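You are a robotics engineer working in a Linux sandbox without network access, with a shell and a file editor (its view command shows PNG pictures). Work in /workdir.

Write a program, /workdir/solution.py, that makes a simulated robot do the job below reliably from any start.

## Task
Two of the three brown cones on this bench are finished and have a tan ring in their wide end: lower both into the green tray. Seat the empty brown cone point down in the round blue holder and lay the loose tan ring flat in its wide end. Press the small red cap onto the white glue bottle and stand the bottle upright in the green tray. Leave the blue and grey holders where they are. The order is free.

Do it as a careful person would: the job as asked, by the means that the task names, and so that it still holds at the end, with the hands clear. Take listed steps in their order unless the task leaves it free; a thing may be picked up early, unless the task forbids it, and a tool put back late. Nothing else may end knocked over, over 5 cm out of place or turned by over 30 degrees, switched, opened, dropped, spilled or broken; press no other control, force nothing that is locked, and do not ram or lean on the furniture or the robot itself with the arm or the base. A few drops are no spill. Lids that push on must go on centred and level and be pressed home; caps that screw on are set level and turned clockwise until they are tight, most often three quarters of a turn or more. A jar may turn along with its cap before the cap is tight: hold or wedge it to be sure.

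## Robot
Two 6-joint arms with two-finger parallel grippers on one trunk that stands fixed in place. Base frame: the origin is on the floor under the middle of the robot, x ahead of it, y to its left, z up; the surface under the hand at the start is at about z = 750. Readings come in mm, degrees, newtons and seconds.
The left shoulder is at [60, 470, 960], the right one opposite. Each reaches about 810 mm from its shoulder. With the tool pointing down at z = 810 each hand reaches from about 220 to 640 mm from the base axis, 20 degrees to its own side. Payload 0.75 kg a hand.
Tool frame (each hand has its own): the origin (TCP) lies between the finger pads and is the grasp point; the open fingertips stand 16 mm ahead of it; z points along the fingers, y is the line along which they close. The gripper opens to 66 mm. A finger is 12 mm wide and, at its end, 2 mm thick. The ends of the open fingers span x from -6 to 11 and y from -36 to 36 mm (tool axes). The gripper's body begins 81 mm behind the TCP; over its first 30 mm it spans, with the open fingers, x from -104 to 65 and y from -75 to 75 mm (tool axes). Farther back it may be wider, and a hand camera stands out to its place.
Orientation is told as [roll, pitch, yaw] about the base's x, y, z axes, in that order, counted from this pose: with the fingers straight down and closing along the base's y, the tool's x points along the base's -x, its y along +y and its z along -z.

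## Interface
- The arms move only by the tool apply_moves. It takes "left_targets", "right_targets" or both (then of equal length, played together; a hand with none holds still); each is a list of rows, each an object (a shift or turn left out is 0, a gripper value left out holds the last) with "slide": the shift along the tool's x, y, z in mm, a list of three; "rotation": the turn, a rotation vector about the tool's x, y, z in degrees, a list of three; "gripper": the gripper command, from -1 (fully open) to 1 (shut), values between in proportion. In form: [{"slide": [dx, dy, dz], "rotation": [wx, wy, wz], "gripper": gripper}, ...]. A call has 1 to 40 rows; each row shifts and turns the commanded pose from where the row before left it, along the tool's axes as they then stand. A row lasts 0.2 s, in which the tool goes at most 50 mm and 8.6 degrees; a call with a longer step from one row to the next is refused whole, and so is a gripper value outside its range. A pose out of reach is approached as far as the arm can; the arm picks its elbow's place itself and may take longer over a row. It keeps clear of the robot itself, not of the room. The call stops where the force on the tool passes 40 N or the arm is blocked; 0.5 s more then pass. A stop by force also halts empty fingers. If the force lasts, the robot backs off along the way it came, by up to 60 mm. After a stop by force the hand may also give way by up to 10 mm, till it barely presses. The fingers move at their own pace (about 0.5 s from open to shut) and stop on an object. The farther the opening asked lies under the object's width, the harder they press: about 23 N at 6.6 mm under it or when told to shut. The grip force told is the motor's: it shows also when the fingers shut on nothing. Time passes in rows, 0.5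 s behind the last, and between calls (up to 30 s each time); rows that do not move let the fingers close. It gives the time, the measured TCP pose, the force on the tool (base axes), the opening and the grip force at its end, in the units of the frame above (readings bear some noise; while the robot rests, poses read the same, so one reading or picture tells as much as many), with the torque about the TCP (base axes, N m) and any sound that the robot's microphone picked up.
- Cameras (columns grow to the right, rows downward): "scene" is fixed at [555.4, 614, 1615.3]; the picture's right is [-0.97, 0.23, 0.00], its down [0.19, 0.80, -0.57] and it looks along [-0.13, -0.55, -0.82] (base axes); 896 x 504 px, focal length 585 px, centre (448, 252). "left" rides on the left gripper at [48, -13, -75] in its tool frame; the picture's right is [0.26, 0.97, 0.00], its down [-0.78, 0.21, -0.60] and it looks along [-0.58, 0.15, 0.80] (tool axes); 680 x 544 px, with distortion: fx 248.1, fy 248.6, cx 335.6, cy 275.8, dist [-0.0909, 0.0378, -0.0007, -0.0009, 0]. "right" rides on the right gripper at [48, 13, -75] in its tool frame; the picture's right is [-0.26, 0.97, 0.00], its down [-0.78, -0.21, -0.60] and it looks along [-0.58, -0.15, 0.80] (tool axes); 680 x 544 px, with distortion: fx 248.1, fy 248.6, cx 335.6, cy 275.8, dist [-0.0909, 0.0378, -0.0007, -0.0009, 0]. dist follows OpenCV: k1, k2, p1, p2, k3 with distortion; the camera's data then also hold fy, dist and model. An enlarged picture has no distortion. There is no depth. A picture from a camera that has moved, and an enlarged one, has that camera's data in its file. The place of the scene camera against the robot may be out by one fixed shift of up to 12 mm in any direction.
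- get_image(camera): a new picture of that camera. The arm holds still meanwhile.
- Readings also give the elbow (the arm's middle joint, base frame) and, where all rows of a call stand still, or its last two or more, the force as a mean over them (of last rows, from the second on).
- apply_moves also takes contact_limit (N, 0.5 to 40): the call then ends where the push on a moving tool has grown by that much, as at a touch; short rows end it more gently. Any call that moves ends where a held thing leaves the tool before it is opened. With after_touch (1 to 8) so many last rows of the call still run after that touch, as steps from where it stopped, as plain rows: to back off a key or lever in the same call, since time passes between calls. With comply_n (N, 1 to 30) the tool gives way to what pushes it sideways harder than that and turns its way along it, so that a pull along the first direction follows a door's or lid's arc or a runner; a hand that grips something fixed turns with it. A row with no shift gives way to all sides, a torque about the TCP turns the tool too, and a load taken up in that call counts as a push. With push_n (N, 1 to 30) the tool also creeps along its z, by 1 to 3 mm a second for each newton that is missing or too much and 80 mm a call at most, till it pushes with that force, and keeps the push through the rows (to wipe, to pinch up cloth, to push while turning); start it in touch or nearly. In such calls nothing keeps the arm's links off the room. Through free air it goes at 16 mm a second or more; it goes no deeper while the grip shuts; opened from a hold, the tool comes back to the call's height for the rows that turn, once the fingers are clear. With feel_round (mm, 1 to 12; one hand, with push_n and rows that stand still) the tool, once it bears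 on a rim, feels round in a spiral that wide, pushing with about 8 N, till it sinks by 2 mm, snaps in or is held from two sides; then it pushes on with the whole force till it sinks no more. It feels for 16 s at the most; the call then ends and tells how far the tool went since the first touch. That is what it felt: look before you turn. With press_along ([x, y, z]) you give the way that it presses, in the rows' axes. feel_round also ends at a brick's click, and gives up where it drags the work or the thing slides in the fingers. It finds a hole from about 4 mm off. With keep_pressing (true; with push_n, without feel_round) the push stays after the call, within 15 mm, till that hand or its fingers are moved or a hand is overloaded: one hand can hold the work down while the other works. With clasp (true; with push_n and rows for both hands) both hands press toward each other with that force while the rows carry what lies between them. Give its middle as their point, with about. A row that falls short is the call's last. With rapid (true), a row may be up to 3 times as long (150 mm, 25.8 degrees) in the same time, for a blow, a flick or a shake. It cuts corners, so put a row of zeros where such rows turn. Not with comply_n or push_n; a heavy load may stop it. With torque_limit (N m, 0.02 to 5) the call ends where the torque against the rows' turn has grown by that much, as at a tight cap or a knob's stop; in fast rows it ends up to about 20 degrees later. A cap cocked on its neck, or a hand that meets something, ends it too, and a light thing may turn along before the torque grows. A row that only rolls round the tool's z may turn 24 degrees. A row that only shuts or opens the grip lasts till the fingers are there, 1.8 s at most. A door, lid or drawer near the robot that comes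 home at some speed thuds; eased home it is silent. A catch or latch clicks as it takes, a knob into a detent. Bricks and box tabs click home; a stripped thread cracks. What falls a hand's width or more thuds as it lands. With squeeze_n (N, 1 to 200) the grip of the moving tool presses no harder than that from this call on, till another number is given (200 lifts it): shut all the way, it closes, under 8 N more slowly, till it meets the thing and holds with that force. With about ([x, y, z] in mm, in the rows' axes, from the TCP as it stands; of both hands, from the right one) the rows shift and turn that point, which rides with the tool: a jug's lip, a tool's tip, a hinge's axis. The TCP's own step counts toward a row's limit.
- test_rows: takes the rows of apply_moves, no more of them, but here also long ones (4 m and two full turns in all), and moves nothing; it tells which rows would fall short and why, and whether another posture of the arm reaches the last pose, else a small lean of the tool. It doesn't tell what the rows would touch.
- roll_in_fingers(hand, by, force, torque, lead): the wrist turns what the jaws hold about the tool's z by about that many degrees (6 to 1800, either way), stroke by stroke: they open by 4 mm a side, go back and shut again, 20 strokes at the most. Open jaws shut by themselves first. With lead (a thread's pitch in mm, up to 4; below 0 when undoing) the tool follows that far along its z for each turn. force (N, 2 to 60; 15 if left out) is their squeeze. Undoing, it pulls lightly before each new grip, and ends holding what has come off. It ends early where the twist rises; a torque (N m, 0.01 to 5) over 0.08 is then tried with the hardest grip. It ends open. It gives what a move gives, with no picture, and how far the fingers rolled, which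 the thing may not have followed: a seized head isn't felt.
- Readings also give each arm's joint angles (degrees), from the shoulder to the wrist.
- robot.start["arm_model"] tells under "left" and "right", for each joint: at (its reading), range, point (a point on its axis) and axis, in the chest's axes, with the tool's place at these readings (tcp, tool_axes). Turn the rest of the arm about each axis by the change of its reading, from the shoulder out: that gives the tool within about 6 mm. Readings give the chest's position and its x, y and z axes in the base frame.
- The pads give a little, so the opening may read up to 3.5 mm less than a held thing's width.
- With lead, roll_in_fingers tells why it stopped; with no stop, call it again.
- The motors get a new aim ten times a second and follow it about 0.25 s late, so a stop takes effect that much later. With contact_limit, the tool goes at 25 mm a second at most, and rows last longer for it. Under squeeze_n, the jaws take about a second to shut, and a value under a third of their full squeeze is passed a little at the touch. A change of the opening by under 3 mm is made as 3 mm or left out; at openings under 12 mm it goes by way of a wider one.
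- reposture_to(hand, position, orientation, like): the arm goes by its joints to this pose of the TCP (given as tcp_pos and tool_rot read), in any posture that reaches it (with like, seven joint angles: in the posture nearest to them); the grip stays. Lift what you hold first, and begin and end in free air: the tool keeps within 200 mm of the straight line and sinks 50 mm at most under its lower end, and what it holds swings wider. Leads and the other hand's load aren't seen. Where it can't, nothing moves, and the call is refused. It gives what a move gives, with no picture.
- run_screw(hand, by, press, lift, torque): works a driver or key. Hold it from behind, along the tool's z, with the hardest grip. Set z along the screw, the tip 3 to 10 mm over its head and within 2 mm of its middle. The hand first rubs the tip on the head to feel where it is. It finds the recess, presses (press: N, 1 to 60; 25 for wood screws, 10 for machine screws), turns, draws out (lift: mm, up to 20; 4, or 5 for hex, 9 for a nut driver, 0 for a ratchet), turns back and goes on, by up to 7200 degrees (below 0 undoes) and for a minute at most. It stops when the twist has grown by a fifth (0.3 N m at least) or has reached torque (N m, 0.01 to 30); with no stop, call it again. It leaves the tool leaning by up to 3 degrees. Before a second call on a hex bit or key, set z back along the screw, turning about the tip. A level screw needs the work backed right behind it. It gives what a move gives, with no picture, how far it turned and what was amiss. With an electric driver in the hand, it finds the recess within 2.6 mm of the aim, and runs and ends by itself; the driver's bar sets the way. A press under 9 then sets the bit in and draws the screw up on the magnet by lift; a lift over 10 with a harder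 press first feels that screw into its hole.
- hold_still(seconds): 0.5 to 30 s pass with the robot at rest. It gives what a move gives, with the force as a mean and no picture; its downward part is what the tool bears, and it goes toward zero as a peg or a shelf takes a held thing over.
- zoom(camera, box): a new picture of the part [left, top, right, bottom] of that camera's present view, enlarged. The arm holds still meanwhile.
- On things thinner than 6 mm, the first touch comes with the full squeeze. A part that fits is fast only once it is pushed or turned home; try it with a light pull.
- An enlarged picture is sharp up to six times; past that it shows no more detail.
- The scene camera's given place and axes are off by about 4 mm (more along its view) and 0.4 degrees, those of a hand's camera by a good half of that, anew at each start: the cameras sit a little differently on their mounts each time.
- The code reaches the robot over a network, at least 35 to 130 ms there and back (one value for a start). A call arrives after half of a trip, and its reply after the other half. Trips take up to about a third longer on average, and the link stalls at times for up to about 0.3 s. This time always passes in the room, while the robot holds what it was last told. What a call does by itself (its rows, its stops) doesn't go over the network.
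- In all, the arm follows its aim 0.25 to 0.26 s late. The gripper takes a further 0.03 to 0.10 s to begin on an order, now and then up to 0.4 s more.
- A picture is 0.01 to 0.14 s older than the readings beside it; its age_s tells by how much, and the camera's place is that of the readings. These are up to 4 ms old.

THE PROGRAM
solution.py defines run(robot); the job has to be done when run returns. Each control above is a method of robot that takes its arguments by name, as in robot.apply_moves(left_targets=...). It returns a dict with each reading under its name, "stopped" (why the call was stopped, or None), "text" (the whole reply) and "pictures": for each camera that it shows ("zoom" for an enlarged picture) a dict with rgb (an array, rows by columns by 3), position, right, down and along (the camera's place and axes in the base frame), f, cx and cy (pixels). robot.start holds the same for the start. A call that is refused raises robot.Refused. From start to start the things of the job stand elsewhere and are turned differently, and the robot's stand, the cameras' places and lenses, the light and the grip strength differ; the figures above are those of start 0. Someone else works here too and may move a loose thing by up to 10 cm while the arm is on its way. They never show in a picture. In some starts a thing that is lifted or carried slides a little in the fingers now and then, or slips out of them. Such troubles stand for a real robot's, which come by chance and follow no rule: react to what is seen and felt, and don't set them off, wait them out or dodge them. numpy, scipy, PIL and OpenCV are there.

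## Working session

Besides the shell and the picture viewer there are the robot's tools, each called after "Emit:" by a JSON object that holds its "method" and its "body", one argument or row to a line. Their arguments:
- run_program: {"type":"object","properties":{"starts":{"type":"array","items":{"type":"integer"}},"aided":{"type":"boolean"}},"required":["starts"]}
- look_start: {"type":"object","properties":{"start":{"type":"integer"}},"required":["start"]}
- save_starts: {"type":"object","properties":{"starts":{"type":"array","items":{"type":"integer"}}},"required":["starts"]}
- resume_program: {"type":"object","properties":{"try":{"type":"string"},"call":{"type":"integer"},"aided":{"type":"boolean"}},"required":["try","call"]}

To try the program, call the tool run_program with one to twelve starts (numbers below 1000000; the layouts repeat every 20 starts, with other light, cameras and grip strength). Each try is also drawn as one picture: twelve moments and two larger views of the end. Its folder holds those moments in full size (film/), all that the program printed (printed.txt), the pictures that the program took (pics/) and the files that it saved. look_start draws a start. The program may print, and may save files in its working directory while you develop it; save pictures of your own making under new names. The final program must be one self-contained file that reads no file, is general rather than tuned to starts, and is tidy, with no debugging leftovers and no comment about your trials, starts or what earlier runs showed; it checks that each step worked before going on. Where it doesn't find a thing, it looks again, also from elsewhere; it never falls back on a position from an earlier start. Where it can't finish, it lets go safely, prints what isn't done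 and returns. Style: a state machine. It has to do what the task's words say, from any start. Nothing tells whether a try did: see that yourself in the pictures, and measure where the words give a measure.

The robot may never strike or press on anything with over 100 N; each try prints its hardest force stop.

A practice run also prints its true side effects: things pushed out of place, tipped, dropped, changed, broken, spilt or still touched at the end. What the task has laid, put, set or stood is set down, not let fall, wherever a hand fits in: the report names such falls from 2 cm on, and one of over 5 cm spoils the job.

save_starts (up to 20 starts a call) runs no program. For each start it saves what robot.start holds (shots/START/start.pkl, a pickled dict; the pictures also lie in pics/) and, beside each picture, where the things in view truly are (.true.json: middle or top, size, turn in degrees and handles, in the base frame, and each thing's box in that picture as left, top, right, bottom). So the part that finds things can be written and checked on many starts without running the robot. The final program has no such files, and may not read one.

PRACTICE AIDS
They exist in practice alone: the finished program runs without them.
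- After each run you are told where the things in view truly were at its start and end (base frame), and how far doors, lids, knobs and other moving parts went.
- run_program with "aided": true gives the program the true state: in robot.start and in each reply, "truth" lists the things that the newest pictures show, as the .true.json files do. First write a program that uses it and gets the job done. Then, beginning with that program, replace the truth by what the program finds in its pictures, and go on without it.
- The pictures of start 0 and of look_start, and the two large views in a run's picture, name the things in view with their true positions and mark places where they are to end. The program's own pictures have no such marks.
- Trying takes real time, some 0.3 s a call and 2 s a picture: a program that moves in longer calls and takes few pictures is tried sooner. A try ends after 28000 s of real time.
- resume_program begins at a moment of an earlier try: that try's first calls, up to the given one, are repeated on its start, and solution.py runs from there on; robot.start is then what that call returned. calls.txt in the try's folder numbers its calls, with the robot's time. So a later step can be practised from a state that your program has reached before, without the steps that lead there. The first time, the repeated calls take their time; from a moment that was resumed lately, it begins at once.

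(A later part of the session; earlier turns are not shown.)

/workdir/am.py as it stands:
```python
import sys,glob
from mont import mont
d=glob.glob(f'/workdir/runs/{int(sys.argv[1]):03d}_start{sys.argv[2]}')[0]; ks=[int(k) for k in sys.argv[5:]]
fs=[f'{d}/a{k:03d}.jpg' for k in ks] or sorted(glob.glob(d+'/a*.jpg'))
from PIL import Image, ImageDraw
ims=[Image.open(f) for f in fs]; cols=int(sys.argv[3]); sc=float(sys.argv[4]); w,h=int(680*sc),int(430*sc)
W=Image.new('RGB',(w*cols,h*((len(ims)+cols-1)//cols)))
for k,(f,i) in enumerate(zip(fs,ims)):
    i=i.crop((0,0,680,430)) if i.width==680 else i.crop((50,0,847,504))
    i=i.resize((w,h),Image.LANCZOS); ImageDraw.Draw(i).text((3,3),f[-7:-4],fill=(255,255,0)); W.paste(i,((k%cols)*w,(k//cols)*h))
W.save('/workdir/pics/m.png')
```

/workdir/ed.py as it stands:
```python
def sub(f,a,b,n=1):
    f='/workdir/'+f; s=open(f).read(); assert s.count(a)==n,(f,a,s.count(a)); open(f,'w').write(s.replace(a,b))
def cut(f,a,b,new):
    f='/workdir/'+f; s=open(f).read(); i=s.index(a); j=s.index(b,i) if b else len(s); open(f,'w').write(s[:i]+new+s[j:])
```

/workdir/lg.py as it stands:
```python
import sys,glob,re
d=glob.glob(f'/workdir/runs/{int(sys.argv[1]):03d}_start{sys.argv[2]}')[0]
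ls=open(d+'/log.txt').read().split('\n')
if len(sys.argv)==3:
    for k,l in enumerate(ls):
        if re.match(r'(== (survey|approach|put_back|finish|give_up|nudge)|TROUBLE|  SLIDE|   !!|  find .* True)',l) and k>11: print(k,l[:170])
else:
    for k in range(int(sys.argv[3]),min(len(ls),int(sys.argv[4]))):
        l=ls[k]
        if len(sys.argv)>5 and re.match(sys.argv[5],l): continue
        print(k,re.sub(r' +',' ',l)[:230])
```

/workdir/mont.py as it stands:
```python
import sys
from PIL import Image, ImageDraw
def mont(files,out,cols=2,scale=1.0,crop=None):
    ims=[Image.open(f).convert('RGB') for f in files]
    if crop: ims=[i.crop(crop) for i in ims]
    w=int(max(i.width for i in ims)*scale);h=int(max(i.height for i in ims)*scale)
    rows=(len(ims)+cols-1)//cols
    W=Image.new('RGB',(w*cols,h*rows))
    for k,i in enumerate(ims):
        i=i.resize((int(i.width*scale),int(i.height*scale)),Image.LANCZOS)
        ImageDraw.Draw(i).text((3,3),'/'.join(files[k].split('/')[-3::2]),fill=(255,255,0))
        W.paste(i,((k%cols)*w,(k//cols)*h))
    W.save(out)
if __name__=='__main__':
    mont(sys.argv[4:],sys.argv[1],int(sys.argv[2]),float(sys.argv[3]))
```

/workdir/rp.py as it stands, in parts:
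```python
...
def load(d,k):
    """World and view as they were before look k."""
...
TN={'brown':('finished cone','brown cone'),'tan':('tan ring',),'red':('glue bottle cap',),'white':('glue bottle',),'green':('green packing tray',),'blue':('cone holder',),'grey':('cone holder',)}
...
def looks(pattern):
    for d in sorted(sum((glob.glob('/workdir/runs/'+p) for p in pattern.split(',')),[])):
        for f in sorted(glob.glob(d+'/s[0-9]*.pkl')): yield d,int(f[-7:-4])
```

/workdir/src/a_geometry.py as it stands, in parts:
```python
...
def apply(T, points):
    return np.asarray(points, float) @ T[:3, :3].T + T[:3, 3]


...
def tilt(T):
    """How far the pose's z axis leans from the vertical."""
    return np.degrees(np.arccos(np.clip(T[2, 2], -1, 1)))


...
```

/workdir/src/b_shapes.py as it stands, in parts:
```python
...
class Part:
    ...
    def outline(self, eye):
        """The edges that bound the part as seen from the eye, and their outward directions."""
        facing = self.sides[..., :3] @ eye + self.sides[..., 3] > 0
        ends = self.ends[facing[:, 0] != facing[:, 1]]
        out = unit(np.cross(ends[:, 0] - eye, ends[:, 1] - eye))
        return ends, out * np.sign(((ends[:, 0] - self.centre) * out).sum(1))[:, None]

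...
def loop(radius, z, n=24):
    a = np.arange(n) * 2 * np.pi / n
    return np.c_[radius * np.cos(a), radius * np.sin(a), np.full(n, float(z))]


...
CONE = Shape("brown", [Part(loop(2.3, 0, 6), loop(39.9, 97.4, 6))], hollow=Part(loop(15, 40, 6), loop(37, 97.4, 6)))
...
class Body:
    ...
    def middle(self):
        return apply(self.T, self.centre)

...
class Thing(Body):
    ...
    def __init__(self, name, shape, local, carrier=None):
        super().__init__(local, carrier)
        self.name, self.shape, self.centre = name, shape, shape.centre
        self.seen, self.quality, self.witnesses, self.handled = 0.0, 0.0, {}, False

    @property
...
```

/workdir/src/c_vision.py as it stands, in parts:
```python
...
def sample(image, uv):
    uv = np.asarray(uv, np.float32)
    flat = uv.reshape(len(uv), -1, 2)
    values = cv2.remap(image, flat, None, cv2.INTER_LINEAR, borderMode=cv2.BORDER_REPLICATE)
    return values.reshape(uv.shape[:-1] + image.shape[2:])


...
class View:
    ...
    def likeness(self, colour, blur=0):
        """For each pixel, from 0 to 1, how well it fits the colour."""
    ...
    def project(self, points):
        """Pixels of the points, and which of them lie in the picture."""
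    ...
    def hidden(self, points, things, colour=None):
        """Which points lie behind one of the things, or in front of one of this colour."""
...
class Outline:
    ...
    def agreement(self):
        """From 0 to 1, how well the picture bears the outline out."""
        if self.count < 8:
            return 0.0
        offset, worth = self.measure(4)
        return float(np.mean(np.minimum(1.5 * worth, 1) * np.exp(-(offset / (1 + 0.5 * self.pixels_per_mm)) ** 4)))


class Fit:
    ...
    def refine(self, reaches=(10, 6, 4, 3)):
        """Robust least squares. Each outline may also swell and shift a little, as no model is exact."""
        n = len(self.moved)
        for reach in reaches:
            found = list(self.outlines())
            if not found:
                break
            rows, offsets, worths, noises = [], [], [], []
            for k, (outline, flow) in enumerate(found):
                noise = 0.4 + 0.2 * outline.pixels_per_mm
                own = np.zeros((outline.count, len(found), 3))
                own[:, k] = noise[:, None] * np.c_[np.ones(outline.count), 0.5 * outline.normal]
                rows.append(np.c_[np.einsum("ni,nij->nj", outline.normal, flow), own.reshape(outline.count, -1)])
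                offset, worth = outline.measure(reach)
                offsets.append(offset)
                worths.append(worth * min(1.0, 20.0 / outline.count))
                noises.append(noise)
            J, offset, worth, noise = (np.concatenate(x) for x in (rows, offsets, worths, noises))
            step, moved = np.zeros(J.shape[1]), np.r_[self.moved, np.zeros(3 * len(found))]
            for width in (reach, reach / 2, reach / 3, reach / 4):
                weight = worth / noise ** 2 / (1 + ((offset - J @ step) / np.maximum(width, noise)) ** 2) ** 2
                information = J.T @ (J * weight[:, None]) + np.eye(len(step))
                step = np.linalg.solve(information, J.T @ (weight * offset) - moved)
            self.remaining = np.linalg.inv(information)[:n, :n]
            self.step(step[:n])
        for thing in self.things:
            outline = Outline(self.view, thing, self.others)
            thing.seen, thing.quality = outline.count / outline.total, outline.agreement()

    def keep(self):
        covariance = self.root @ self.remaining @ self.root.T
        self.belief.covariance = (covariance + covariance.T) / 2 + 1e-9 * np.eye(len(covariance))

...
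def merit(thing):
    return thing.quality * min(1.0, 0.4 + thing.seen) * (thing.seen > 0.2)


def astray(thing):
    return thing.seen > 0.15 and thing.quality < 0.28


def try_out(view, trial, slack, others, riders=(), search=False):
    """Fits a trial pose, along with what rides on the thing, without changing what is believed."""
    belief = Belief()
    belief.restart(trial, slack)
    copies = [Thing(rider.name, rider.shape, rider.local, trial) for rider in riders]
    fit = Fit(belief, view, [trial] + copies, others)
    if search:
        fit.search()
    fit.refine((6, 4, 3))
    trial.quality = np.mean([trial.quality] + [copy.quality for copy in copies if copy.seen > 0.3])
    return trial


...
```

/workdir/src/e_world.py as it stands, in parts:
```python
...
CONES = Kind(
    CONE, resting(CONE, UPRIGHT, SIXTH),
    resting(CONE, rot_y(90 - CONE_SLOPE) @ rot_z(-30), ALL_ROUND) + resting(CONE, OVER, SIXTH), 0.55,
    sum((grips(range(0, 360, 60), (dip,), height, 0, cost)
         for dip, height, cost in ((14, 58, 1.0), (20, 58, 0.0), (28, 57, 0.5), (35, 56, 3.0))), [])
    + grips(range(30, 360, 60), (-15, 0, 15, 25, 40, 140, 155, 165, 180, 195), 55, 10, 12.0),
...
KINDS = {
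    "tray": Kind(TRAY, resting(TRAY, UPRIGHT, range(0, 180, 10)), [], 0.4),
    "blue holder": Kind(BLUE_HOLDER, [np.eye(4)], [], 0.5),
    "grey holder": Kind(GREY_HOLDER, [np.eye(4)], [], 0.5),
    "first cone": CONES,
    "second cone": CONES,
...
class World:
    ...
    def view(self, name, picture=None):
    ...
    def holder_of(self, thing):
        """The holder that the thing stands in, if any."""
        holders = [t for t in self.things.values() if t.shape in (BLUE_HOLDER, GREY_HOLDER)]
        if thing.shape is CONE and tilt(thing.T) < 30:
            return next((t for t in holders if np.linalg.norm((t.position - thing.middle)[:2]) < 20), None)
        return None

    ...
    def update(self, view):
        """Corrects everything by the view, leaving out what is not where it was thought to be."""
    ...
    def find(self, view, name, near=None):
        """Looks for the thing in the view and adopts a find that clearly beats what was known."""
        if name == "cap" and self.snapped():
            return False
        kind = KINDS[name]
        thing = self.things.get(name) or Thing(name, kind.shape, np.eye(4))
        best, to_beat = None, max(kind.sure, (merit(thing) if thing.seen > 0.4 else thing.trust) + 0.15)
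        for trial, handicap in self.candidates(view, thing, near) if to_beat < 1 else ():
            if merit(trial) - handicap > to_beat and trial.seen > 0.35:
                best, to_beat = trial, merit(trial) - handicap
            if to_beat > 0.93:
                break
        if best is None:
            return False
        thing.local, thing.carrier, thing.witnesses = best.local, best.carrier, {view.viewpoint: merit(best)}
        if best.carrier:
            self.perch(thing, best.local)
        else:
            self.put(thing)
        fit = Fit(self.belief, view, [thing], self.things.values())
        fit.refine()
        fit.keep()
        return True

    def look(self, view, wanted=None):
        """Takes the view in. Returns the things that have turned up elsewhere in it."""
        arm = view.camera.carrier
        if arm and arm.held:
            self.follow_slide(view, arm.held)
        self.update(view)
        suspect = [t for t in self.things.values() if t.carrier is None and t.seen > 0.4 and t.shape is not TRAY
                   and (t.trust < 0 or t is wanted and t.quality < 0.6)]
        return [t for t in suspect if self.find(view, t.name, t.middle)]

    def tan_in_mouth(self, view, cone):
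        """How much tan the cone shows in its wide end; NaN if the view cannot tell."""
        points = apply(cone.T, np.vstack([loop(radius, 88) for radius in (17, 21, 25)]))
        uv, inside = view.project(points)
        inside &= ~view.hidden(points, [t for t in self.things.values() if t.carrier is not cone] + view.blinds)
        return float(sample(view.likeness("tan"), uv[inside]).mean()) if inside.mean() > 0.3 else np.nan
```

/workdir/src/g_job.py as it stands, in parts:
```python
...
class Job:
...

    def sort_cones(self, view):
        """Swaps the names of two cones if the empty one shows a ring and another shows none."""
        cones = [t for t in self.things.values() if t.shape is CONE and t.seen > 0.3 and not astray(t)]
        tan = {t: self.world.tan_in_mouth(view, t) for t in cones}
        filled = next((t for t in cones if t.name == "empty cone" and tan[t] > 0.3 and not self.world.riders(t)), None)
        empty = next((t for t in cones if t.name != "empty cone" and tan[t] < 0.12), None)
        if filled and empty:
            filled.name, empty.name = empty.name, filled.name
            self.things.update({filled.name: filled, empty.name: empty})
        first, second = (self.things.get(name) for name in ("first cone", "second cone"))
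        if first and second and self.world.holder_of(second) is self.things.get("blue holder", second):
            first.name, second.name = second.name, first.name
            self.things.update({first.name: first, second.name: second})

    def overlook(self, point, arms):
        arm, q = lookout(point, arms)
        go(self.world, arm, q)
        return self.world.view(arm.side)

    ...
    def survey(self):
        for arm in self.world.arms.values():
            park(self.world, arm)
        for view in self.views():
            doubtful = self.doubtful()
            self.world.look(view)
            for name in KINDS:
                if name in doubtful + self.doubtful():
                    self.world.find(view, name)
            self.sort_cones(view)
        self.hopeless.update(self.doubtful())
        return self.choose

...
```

```bash
cd /workdir && python lg.py 012 5 95 135 | cut -c1-260; python am.py 012 5 3 0.7 17 18 19 20 21 22
```

```text
95  look 19 right 0.4s tray 0.5 0.59 | blue 0.8 1.00 | firs 0.4 0.39 | cap 0.8 0.87 e[-1 1 1] t0/1 | bott 1.0 0.58 e[0 1 0] t0/0 
96  errors [-0.6 0. -0.6 1.7 1.8 1.2 3.7 -1. -3.3] in tool [ 6.1 0.1 14.6] axis [-37. -0. -93.] doubt 2.6
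97 == press cap call 58 t 124.2 real 192
98  move [ 421.9 -129.9 865.1] calls 59..59 miss 1.1 [-1. -0.1 0.3 -0.2 -0.2 -0.2] F [-1.4 -2.1 -2.8]
99  press 60 [-2.3 -0.9 3.8 -0. 0.4 0.1] cmd [-0. -0.2 -0.5 -0.5 0.3 0.4] F [-1.4 -0.8 1.6] 12.2
100  press 61 [-2. -2.2 1.3 -0.7 0.5 -0.3] cmd [-0.1 0.3 -0.1 0.3 0.2 -0.5] F [-3.2 -3.5 5.7] 12.2
101  !! 62 apply_moves None heard: snap snap
102  press 62 [-1.3 -1.1 0.2 -0.4 0.3 0.2] cmd [-0.1 1. 0.4 0. 0.1 0.1] F [-1.7 -2. 16. ] 12.2
103  press 63 [-0.8 -0.4 0.5 -0.2 0.2 0.2] cmd [-0.1 -0.2 -0.3 -0. -0.5 0. ] F [-6.4 -4.7 4.8] 12.2
104 == release cap call 63 t 131.6 real 201
105  grip 36 -> 36.1 0.1
106 == check cap call 64 t 132.8 real 202
107  move [ 406. -145.1 917.6] calls 65..65 miss 1.6 [-0.9 -0.2 -1.3 -0.1 0.2 0.2] F [-3.1 -2.4 -3.1]
108  look 20 right 0.1s tray 0.6 0.65 | blue 0.8 0.99 | grey 0.2 0.64 | firs 0.4 0.41 | seco 1.0 0.73 | cap 1.0 0.94 e[-1 1 0] t0/0 | bott 0.7 0.45 e[-1 1 0] t0/0 
109  errors [-0.6 0.1 -0.6 1.8 1.9 1.3 3.4 -0.8 -3.5] in tool [ 4.7 -1.2 73.8] axis [-37. -1. -93.] doubt 1.1
110 == choose cap call 66 t 135.6 real 207
111  way bottle right 2.0 [ 31. 17. 105. 33. 44. -79.]
112 == approach bottle call 66 t 135.6 real 208
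113  grip 42 -> 42.1 0.0
114  find bottle True 0.3s 0.75 [ 422.4 -130.3 804.1] e[-1 1 0] t0/0
115  look 21 right 0.5s tray 0.4 0.31 e[4 0 0] t0/0 | blue 0.6 1.00 | firs 1.0 0.74 | ring 1.0 0.77 | cap 1.0 1.00 | bott 0.7 0.51 e[-1 1 0] t0/0 MOVED ['bottle']
116  errors [-0.6 -0. -0.5 1.7 1.9 1.4 3. -0.7 -3.4] in tool [10.6 -1.3 99. ] axis [-50. 0. -87.] doubt 1.2
117 TROUBLE the bottle has moved
118 == recover bottle call 69 t 142.7 real 216
119  grip 42 -> 42.1 0.1
120 == survey bottle call 70 t 144.2 real 217
121  look 22 scene 0.1s tray 1.0 0.67 e[4 0 0] t0/0 | blue 1.0 0.98 | grey 0.5 0.87 | firs 0.9 0.89 | seco 1.0 0.99 | empt 0.7 0.94 | ring 1.0 0.82 | cap 1.0 1.00 | bott 0.7 0.53 e[-1 1 0] t0/0 
122  find bottle True 0.9s 0.76 [ 422.4 -129.9 804.1] e[-1 1 0] t0/0
123  look 23 scene 0.1s tray 0.5 0.38 e[4 0 0] t0/0 | blue 1.0 0.99 | grey 0.4 0.95 | firs 0.9 0.94 | empt 0.7 0.89 | cap 1.0 0.98 | bott 0.7 0.53 e[-1 1 0] t0/0 
124  find bottle True 0.4s 0.75 [ 422.5 -130.3 804.1] e[0 1 0] t0/0
125  look 24 right 0.2s tray 0.7 0.86 e[4 0 0] t0/0 | blue 1.0 0.99 | grey 0.5 0.77 | firs 0.6 0.56 | seco 1.0 0.90 | empt 0.5 1.00 | cap 1.0 0.96 | bott 0.7 0.39 e[0 1 0] t0/0 
126  errors [-0.7 0. -0.5 1.7 1.8 1.4 2.7 -0.6 -3.2] in tool [ -3.6 -1.2 195.2] axis [-38. 0. -93.] doubt 0.8
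127  find bottle True 0.9s 0.69 [ 421.6 -130.8 804. ] e[-1 0 0] t0/0
128  look 25 scene 0.1s tray 0.5 0.31 e[4 0 0] t0/0 | blue 0.5 0.99 | grey 0.6 0.78 | firs 0.9 0.97 | empt 0.7 0.91 | cap 1.0 1.00 | bott 0.7 0.51 e[-1 0 0] t0/0 
129  find bottle True 0.5s 0.76 [ 422.6 -130.4 804.1] e[0 1 0] t0/0
130  look 26 right 0.2s tray 0.5 0.90 e[4 0 0] t0/0 | blue 0.8 1.00 | grey 0.7 0.89 | firs 1.0 0.83 | seco 0.2 0.55 | empt 0.7 1.00 | cap 0.5 0.98 | bott 0.7 0.43 e[-1 0 0] t0/0 
131  errors [-0.7 0. -0.5 1.7 1.7 1.3 2.9 -0.8 -3.1] in tool [-45.3 52.2 204.4] axis [-36. 1. -93.] doubt 0.8
132  find bottle True 0.9s 0.71 [ 422.3 -130.5 804. ] e[-1 1 0] t0/0
133  look 27 scene 0.1s tray 0.4 0.62 e[4 0 0] t0/0 | firs 0.8 0.96 | seco 0.5 1.00 | empt 0.2 0.82 | bott 0.6 0.44 e[-1 0 0] t0/0 
134  find bottle False 0.5s
```

View /workdir/pics/m.png

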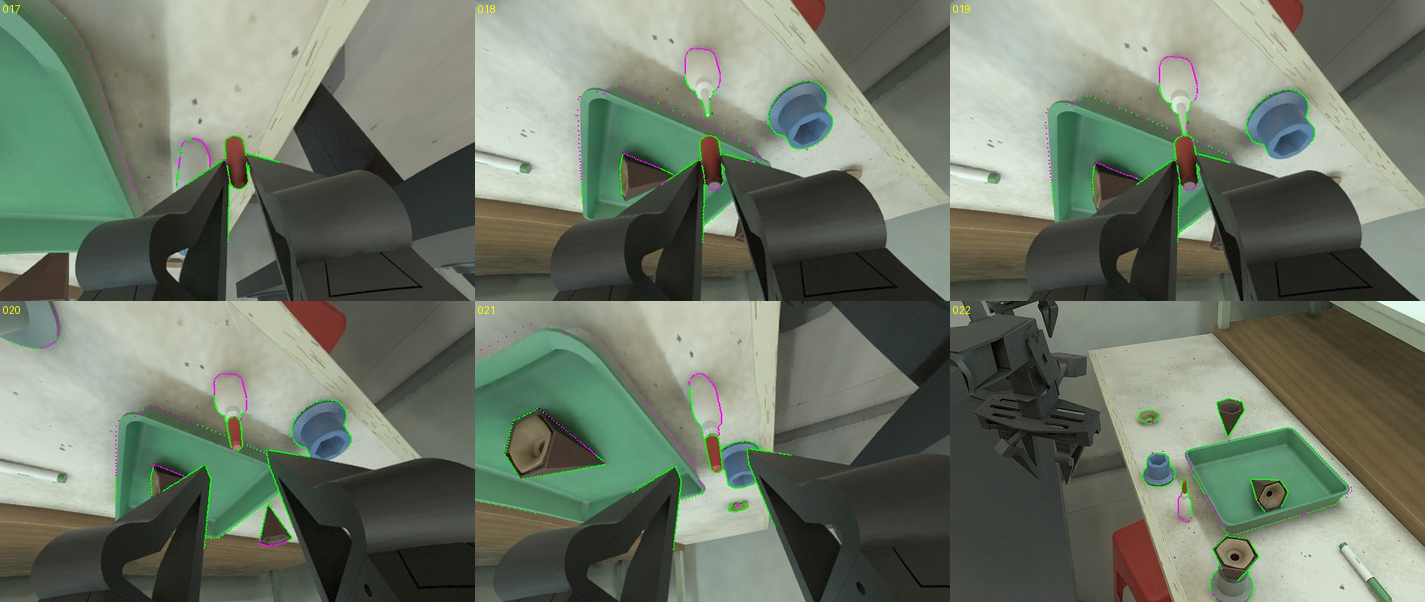

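```bash
cd /workdir && for s in 0 3 4; do echo "#### $s"; python lg.py 012 $s | grep -v "find bottle\|survey bottle\|approach bottle\|bottle has moved" | cut -c1-200 | head -50; done
```

```text
#### 0
12   find tray True 0.4s 0.86 [618.6  90.3 775. ]  e[-1 -3  0] t0/0
25   find cap True 0.4s 0.90 [ 396.4 -184.   766.3]  e[-4 -4 -1] t0/0
31 == approach first cone call 11 t 26.4 real 38
50   SLIDE [-1.  -0.7 -0. ] [-1.1  0.2 -2.6]
66 == approach second cone call 33 t 73.2 real 122
99 == approach cap call 56 t 119.8 real 192
129    !! 80 apply_moves None heard: snap snap
531 == approach empty cone call 348 t 763.7 real 1374
565 == approach ring call 379 t 821.8 real 1469
602 == survey ring call 408 t 878.4 real 1551
621 == finish ring call 420 t 898.7 real 1584
#### 3
25   find cap True 0.3s 0.90 [395.3 -80.8 766.3]  e[-5 -1 -1] t0/0
37 == approach first cone call 15 t 36.8 real 48
71 == approach cap call 40 t 85.4 real 138
99    !! 62 apply_moves None heard: snap snap
201 == approach empty cone call 121 t 323.8 real 427
235 == approach ring call 148 t 371.7 real 511
253   SLIDE [-2.8 -0.1  6.9] [ 0.2  0.7 -0.5]
273 == survey ring call 189 t 456.9 real 686
276 == finish ring call 191 t 460.4 real 696
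#### 4
19   find cap True 0.1s 0.90 [ 403.2 -181.7  766.3]  e[ 3 -2 -1] t0/0
25 == approach second cone call 10 t 24.7 real 31
58 == approach cap call 34 t 70.2 real 112
88    !! 56 apply_moves None heard: snap snap
622 == approach ring call 393 t 790.6 real 1155
645   SLIDE [16.9  0.  21.2] [ 1.9 -2.2  0.5]
648 TROUBLE the ring has slid in the fingers
653   SLIDE [ 9.2 -0.  13.7] [-0.  -0.9 -0.2]
693 == put_back ring call 423 t 842.2 real 1242
702 == survey ring call 432 t 861.2 real 1274
711 == survey ring call 438 t 876.7 real 1298
770 == finish ring call 474 t 934.2 real 1392
```

```bash
cd /workdir && cat rp.py lib.py | head -120
```

```text
from lib import *
import types,copy
class FakeRobot:
    Refused=Exception
    def __init__(s): s.start=pickle.load(open('/workdir/shots/0/start.pkl','rb'))
_W={}
def whites(d):
    if d not in _W:
        _W[d]={c:bench_colour(np.ascontiguousarray(cv2.imread(f'{d}/pics/000_{c}.png')[...,::-1])) for c in ('scene','left','right')}
    return _W[d]
_BASE=[]
def load(d,k):
    """World and view as they were before look k."""
    st=pickle.load(open(f'{d}/s{k:03d}.pkl','rb'))
    if not _BASE: _BASE.append(FakeRobot())
    w=World.__new__(World); w.robot=_BASE[0]; w.belief=Belief(); w.things={}; w.sounds=[]; w.viewpoints=set()
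    w.arms={h:Arm(w.robot,h,Belief(),w.sounds) for h in ('left','right')}
    w.scene=Body(st['scene']); w.white=whites(d)
    for h,a in w.arms.items():
        x=st['arms'][h]; a.belief=w.belief; a.q=x['q']; a.errors=x['errors']; a.opening=x['opening']; a.T=a.true(a.q); a.camera.local=x['camera']
    for n,x in st['things'].items():
        t=w.things[n]=Thing(n,KINDS[n].shape,x['local']); t.witnesses=x.get('wit') or {'a':x.get('trust',0),'b':x.get('trust',0)}
    def ref(r): return None if r is None else w.scene if r[0]=='scene' else w.arms[r[1]].camera if r[0]=='camera' else w.arms[r[1]] if r[0]=='arm' else w.things[r[1]]
    for n,x in st['things'].items(): w.things[n].carrier=ref(x['carrier'])
    for h,a in w.arms.items(): a.held=w.things.get(st['arms'][h]['held'])
    w.belief.covariance=st['cov']; w.belief.spans={ref(o):slice(a,b) for o,a,b in st['spans']}
    pic=dict(st['meta']); pic['rgb']=np.ascontiguousarray(cv2.imread(f'{d}/s{k:03d}.png')[...,::-1])
    return w,w.view(st['cam'],pic),st
TN={'brown':('finished cone','brown cone'),'tan':('tan ring',),'red':('glue bottle cap',),'white':('glue bottle',),'green':('green packing tray',),'blue':('cone holder',),'grey':('cone holder',)}
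def errors(w,st):
    """error of each thing against the truth, less the common offset"""
    e={}
    for n,t in w.things.items():
        c=[x for x in st['truth'] or [] if x['name'] in TN[t.shape.colour] and 'centre' in x]
        if c:
            x=min(c,key=lambda x:np.linalg.norm(t.middle-x['centre'])); e[n]=t.middle-x['centre']
    if not e: return e
    good=[v for v in e.values() if np.linalg.norm(v)<25]
    m=np.median(good,axis=0) if good else 0
    return {n:v-m for n,v in e.items()}
def looks(pattern):
    for d in sorted(sum((glob.glob('/workdir/runs/'+p) for p in pattern.split(',')),[])):
        for f in sorted(glob.glob(d+'/s[0-9]*.pkl')): yield d,int(f[-7:-4])
import os
os.environ['OPENBLAS_NUM_THREADS']='1'; os.environ['OMP_NUM_THREADS']='1'
import glob,json,pickle,time,sys
for _f in sorted(glob.glob('/workdir/src/[a-y]_*.py')):
    exec(compile(open(_f).read(),_f,'exec'))
np.set_printoptions(precision=2,suppress=True,linewidth=190)
def loadpic(p):
    c=json.load(open(p+'.json')); c['rgb']=np.ascontiguousarray(cv2.imread(p+'.png')[...,::-1]); return c
def draw(view,things,others=(),s=1):
    im=cv2.resize((255*(view.rgb/255.)**0.7).astype(np.uint8),None,fx=s,fy=s,interpolation=cv2.INTER_CUBIC)
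    for t in things:
        o=Outline(view,t,list(things)+list(others)+view.blinds)
        if o.count<1: continue
        off,w=o.measure(4)
        for uv,d,ww in zip(o.uv,off,w):
            col=(0,255,0) if ww>0.4 and abs(d)<1.5 else (255,0,255)
            x,y=np.round((uv+0.5)*s-0.5).astype(int); im[max(y,0):y+2,max(x,0):x+2]=col
    return im
def truth_things(s):
    th={}
    for c in ['scene','left','right']:
        for t in json.load(open(f'/workdir/shots/{s%20}/pics/000_{c}.true.json'))['things']:
            th[(t['name'],tuple(t.get('centre',t.get('top'))))]=t
    out={}; by=[t['top'][1] for t in th.values() if t['name']=='blue cone holder'][0]
    for t in th.values():
        if 'centre' not in t: continue
        n={'finished cone':('cone',CONE),'brown cone':('empty cone',CONE),'green packing tray':('tray',TRAY),'tan ring':('ring',RING),'glue bottle':('bottle',BOTTLE),'glue bottle cap':('cap',CAP)}.get(t['name'])
        if n is None: continue
        T=pose([*t['centre'][:2],t['foot_top_z'][0]],rot_z(t['yaw'])); name=n[0]
        if name=='cone':
            h='blue' if t['centre'][1]==by else 'grey'; name='first cone' if h=='blue' else 'second cone'
            out[h+' holder']=Thing(h+' holder',BLUE_HOLDER if h=='blue' else GREY_HOLDER,pose([*t['centre'][:2],750]))
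        out[name]=Thing(name,n[1],T)
    return out
def tile(ims,cols,path,scale=1):
    if scale!=1: ims=[cv2.resize(i,None,fx=scale,fy=scale,interpolation=cv2.INTER_AREA) for i in ims]
    h=max(i.shape[0] for i in ims);w=max(i.shape[1] for i in ims)
    W=np.zeros((h*((len(ims)+cols-1)//cols),w*cols,3),np.uint8)
    for k,i in enumerate(ims): W[(k//cols)*h:(k//cols)*h+i.shape[0],(k%cols)*w:(k%cols)*w+i.shape[1]]=i
    cv2.imwrite(path,W[...,::-1])
```

```bash
cd /workdir && cat > t10.py <<'E'
from rp import *
rows=[]
for d,k in looks(sys.argv[1]):
    if k>14: continue
    w,v,st=load(d,k)
    if not st['truth']: continue
    w.update(v)
    for n,t in w.things.items():
        if t.shape is CONE and t.seen>0.3 and not astray(t):
            c=[x for x in st['truth'] if x['name'] in TN['brown'] and 'centre' in x]
            if not c: continue
            x=min(c,key=lambda x:np.linalg.norm(t.middle-x['centre']))
            if np.linalg.norm(t.middle-x['centre'])>20: continue
            rows.append((x['name'][:5],d[-11:],k,st['cam'],n,w.tan_in_mouth(v,t),tilt(t.T)))
for kind in ('finis','brown'):
    r=[x for x in rows if x[0]==kind and not np.isnan(x[5])]; r.sort(key=lambda x:x[5]*(1 if kind=='finis' else -1))
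    print(kind,len(r),np.percentile([x[5] for x in r],[0,5,25,50,75,95,100]))
    for x in r[:8]: print('   ',x)
print([x[:5] for x in rows if (x[0]=='brown')!=(x[4]=='empty cone')][:30])
E
timeout 550 python t10.py '012*,010*'
```

```text
finis 38 [0.54 0.9  0.94 0.97 0.99 1.   1.  ]
    ('finis', '/010_start2', 11, 'scene', 'first cone', 0.5391408801078796, np.float64(71.41684210471273))
    ('finis', '/010_start1', 4, 'scene', 'first cone', 0.8841047883033752, np.float64(0.5147098826200301))
    ('finis', '/010_start1', 8, 'scene', 'first cone', 0.9051603674888611, np.float64(0.4053165164731866))
    ('finis', '/012_start5', 6, 'scene', 'first cone', 0.9148252606391907, np.float64(0.3253117527441276))
    ('finis', '/012_start0', 4, 'scene', 'empty cone', 0.9236717820167542, np.float64(0.25225860757897395))
    ('finis', '/010_start0', 8, 'scene', 'second cone', 0.9276273250579834, np.float64(0.35183274185348723))
    ('finis', '/012_start3', 3, 'right', 'empty cone', 0.9341918230056763, np.float64(0.2349753959780079))
    ('finis', '/012_start0', 11, 'left', 'empty cone', 0.934528648853302, np.float64(0.35391072034037435))
brown 16 [0.11 0.14 0.19 0.2  0.22 0.32 0.51]
    ('brown', '/010_start1', 7, 'scene', 'empty cone', 0.5101126432418823, np.float64(0.0558242510071127))
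    ('brown', '/012_start5', 2, 'left', 'second cone', 0.25908735394477844, np.float64(0.36645728298956076))
    ('brown', '/012_start3', 6, 'scene', 'second cone', 0.24880117177963257, np.float64(0.1821544388031381))
    ('brown', '/010_start2', 11, 'scene', 'empty cone', 0.24467571079730988, np.float64(0.08204921038329095))
    ('brown', '/010_start1', 8, 'scene', 'empty cone', 0.2134578675031662, np.float64(0.10314324082330235))
    ('brown', '/010_start1', 4, 'scene', 'empty cone', 0.21146002411842346, np.float64(0.07241290562739124))
    ('brown', '/012_start3', 4, 'scene', 'second cone', 0.2067771703004837, np.float64(0.22953877347664428))
    ('brown', '/012_start5', 4, 'scene', 'second cone', 0.20527562499046326, np.float64(0.33264712188339307))
[('brown', '/012_start0', 2, 'left', 'second cone'), ('brown', '/012_start0', 3, 'right', 'second cone'), ('finis', '/012_start0', 3, 'right', 'empty cone'), ('finis', '/012_start0', 4, 'scene', 'empty cone'), ('finis', '/012_start0', 9, 'left', 'empty cone'), ('finis', '/012_start0', 11, 'left', 'empty cone'), ('brown', '/012_start0', 12, 'left', 'second cone'), ('brown', '/012_start0', 13, 'left', 'second cone'), ('brown', '/012_start0', 14, 'left', 'second cone'), ('brown', '/012_start3', 2, 'left', 'second cone'), ('finis', '/012_start3', 3, 'right', 'empty cone'), ('brown', '/012_start3', 4, 'scene', 'second cone'), ('brown', '/012_start3', 5, 'left', 'second cone'), ('brown', '/012_start3', 6, 'scene', 'second cone'), ('brown', '/012_start3', 7, 'right', 'second cone'), ('brown', '/012_start3', 8, 'right', 'second cone'), ('brown', '/012_start3', 9, 'right', 'second cone'), ('brown', '/012_start3', 10, 'right', 'second cone'), ('brown', '/012_start4', 2, 'left', 'first cone'), ('finis', '/012_start4', 2, 'left', 'empty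 cone'), ('brown', '/012_start4', 4, 'right', 'first cone'), ('finis', '/012_start4', 4, 'right', 'empty cone'), ('brown', '/012_start4', 5, 'right', 'first cone'), ('brown', '/012_start4', 6, 'right', 'first cone'), ('brown', '/012_start4', 7, 'right', 'first cone'), ('brown', '/012_start4', 11, 'right', 'first cone'), ('finis', '/012_start4', 11, 'right', 'empty cone'), ('brown', '/012_start4', 12, 'right', 'first cone'), ('finis', '/012_start4', 12, 'right', 'empty cone'), ('brown', '/012_start4', 13, 'right', 'first cone')]
```

```bash
cd /workdir && cat > e1.py <<'E'
from ed import *
sub('src/c_vision.py','''            thing.seen, thing.quality = outline.count / outline.total, outline.agreement()
''','''            thing.seen, thing.quality = outline.count / outline.total, outline.agreement()
        for rider in self.things:
            if rider.carrier in self.things and rider.seen > 0.3:
                rider.carrier.quality += max(rider.quality - rider.carrier.quality, 0) / 2
''')
sub('src/c_vision.py','''    trial.quality = np.mean([trial.quality] + [copy.quality for copy in copies if copy.seen > 0.3])
''','')
sub('src/b_shapes.py','''        self.seen, self.quality, self.witnesses, self.handled = 0.0, 0.0, {}, False
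''','''        self.seen, self.quality, self.witnesses = 0.0, 0.0, {}
        self.handled, self.tan_seen = False, []
''')
sub('src/e_world.py','''        thing.local, thing.carrier, thing.witnesses = best.local, best.carrier, {view.viewpoint: merit(best)}
''','''        thing.local, thing.carrier, thing.tan_seen = best.local, best.carrier, []
        thing.witnesses = {view.viewpoint: merit(best)}
''')
sub('src/e_world.py','''t is wanted and t.quality < 0.6)]''','''t is wanted and t.quality < KINDS[t.name].sure)]''')
cut('src/e_world.py','    def tan_in_mouth',None,'''    def note_tan(self, view, cone):
        """Notes how much tan the cone shows in its wide end, if the view can tell."""
        points = apply(cone.T, np.vstack([loop(radius, 88) for radius in (17, 21, 25)]))
        uv, inside = view.project(points)
        inside &= ~view.hidden(points, [t for t in self.things.values() if t.carrier is not cone] + view.blinds)
        if inside.mean() > 0.3 and merit(cone) > 0.3:
            cone.tan_seen.append(sample(view.likeness("tan"), uv[inside]).mean())

    def sort_cones(self, view):
        """Names the untouched cones after what their wide ends show; the one in the blue holder is the first."""
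        cones = [t for t in self.things.values() if t.shape is CONE and not t.handled]
        for cone in cones:
            self.note_tan(view, cone)
        for cone in cones:
            del self.things[cone.name]

        def misfit(cone, name):
            in_blue = self.holder_of(cone) is self.things.get("blue holder", cone)
            return abs(np.mean(cone.tan_seen or 0.55) - (name != "empty cone")) + 0.01 * (in_blue != (name == "first cone"))

        free = [name for name, kind in KINDS.items() if kind is CONES and name not in self.things]
        names = min(itertools.permutations(free, len(cones)), key=lambda names: sum(map(misfit, cones, names)))
        for cone, name in zip(cones, names):
            cone.name, self.things[name] = name, cone

''')
cut('src/g_job.py','    def sort_cones','    def overlook','')
sub('src/g_job.py','self.sort_cones(view)','self.world.sort_cones(view)')
E
cat ed.py; python e1.py; tail -30 src/e_world.py
```

```text
def sub(f,a,b,n=1):
    f='/workdir/'+f; s=open(f).read(); assert s.count(a)==n,(f,a,s.count(a)); open(f,'w').write(s.replace(a,b))
def cut(f,a,b,new):
    f='/workdir/'+f; s=open(f).read(); i=s.index(a); j=s.index(b,i) if b else len(s); open(f,'w').write(s[:i]+new+s[j:])
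        self.update(view)
        suspect = [t for t in self.things.values() if t.carrier is None and t.seen > 0.4 and t.shape is not TRAY
                   and (t.trust < 0 or t is wanted and t.quality < KINDS[t.name].sure)]
        return [t for t in suspect if self.find(view, t.name, t.middle)]

    def note_tan(self, view, cone):
        """Notes how much tan the cone shows in its wide end, if the view can tell."""
        points = apply(cone.T, np.vstack([loop(radius, 88) for radius in (17, 21, 25)]))
        uv, inside = view.project(points)
        inside &= ~view.hidden(points, [t for t in self.things.values() if t.carrier is not cone] + view.blinds)
        if inside.mean() > 0.3 and merit(cone) > 0.3:
            cone.tan_seen.append(sample(view.likeness("tan"), uv[inside]).mean())

    def sort_cones(self, view):
        """Names the untouched cones after what their wide ends show; the one in the blue holder is the first."""
        cones = [t for t in self.things.values() if t.shape is CONE and not t.handled]
        for cone in cones:
            self.note_tan(view, cone)
        for cone in cones:
            del self.things[cone.name]

        def misfit(cone, name):
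            in_blue = self.holder_of(cone) is self.things.get("blue holder", cone)
            return abs(np.mean(cone.tan_seen or 0.55) - (name != "empty cone")) + 0.01 * (in_blue != (name == "first cone"))

        free = [name for name, kind in KINDS.items() if kind is CONES and name not in self.things]
        names = min(itertools.permutations(free, len(cones)), key=lambda names: sum(map(misfit, cones, names)))
        for cone, name in zip(cones, names):
            cone.name, self.things[name] = name, cone
```

```bash
cd /workdir && cat d6.py; sed -i "s/t.witnesses=x.get('wit')/t.witnesses=dict(x.get('wit') or {}) or x.get('wit')/" rp.py; cat > t11.py <<'E'
from rp import *
for s in (0,3,4,5):
    d=f'/workdir/runs/012_start{s}'
    for k in (2,3,4):
        w,v,st=load(d,k); w.update(v); w.sort_cones(v)
        print(s,k,[(n,t.middle[:2].round(),np.round(t.tan_seen,2)) for n,t in w.things.items() if t.shape is CONE])
for k in (21,22,24,25,26,27):
    w,v,st=load('/workdir/runs/012_start5',k); w.sounds.append('snap'); b=w.things['bottle']; r=w.look(v,b); print(k,r,b.seen,b.quality,b.trust)
E
timeout 500 python t11.py
```

```text
from rp import *
for d,k in looks(sys.argv[1]):
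    if '010_start0' in d and k>75 or k==1: continue
    w,v,st=load(d,k); e0=errors(w,st); t0=time.time()
    for t in w.things.values(): t.witnesses={v.viewpoint:0.8,'x':0.8}
    held=v.camera.carrier and v.camera.carrier.held
    moved=w.look(v); e=errors(w,st); notes=[]
    for n,t in w.things.items():
        if n not in e: continue
        a,b=np.linalg.norm(e0[n]),np.linalg.norm(e[n])
        if t.trust<0 and a<5: notes.append('refuted %s %.1f %.2f'%(n,t.seen,t.quality))
        if t in moved: notes.append('moved %s %d->%d'%(n,a,b))
        elif b>4.5 and (b>a+1.5 or t is held): notes.append('worse %s %.1f->%.1f q%.2f'%(n,a,b,t.quality))
        elif a>8 and b>8 and t.seen>0.5 and t.trust>0: notes.append('kept wrong %s %d q%.2f'%(n,b,t.quality))
    if notes: print(d[14:],k,st['cam'],'%.1fs'%(time.time()-t0),notes)
0 2 [('first cone', array([401., 239.]), array([1.], dtype=float32)), ('second cone', array([633., 337.]), array([], dtype=float64)), ('empty cone', array([ 446., -103.]), array([], dtype=float64))]
0 3 [('first cone', array([402., 240.]), array([], dtype=float64)), ('empty cone', array([634., 338.]), array([], dtype=float64)), ('second cone', array([ 447., -101.]), array([0.98], dtype=float32))]
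0 4 [('first cone', array([402., 240.]), array([], dtype=float64)), ('empty cone', array([634., 337.]), array([], dtype=float64)), ('second cone', array([ 446., -101.]), array([0.92], dtype=float32))]
3 2 [('first cone', array([399.,  17.]), array([0.95], dtype=float32)), ('empty cone', array([490., 140.]), array([0.14], dtype=float32)), ('second cone', array([ 446., -324.]), array([], dtype=float64))]
3 3 [('first cone', array([400.,  16.]), array([], dtype=float64)), ('empty cone', array([491., 140.]), array([], dtype=float64)), ('second cone', array([ 447., -326.]), array([0.93], dtype=float32))]
3 4 [('first cone', array([400.,  16.]), array([], dtype=float64)), ('empty cone', array([491., 140.]), array([0.21], dtype=float32)), ('second cone', array([ 447., -325.]), array([], dtype=float64))]
4 2 [('empty cone', array([571.,  49.]), array([0.18], dtype=float32)), ('second cone', array([ 453., -431.]), array([], dtype=float64)), ('first cone', array([408., -88.]), array([0.99], dtype=float32))]
4 3 [('empty cone', array([571.,  49.]), array([], dtype=float64)), ('second cone', array([ 453., -430.]), array([0.97], dtype=float32)), ('first cone', array([408., -88.]), array([], dtype=float64))]
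4 4 [('second cone', array([572.,  49.]), array([], dtype=float64)), ('empty cone', array([ 454., -430.]), array([], dtype=float64)), ('first cone', array([409., -87.]), array([], dtype=float64))]
5 2 [('first cone', array([405.,  18.]), array([0.99], dtype=float32)), ('empty cone', array([634., 116.]), array([0.26], dtype=float32)), ('second cone', array([ 449., -323.]), array([], dtype=float64))]
5 3 [('first cone', array([404.,  18.]), array([], dtype=float64)), ('empty cone', array([634., 116.]), array([], dtype=float64)), ('second cone', array([ 449., -323.]), array([0.96], dtype=float32))]
5 4 [('first cone', array([404.,  18.]), array([], dtype=float64)), ('empty cone', array([634., 116.]), array([0.21], dtype=float32)), ('second cone', array([ 449., -323.]), array([], dtype=float64))]
21 [] 0.7337662337662337 0.7331365976983331 3.5931898792582952
22 [] 0.7241379310344828 0.7646838747390878 1.5159124497638439
24 [] 0.7446808510638298 0.6702680382919572 1.4217964049075242
25 [] 0.7251461988304093 0.7548566213934089 1.44296745041791
26 [] 0.7362637362637363 0.7121027542230873 1.4713035458512496
27 [] 0.5670103092783505 0.4419557852634986 1.138653352209641
```

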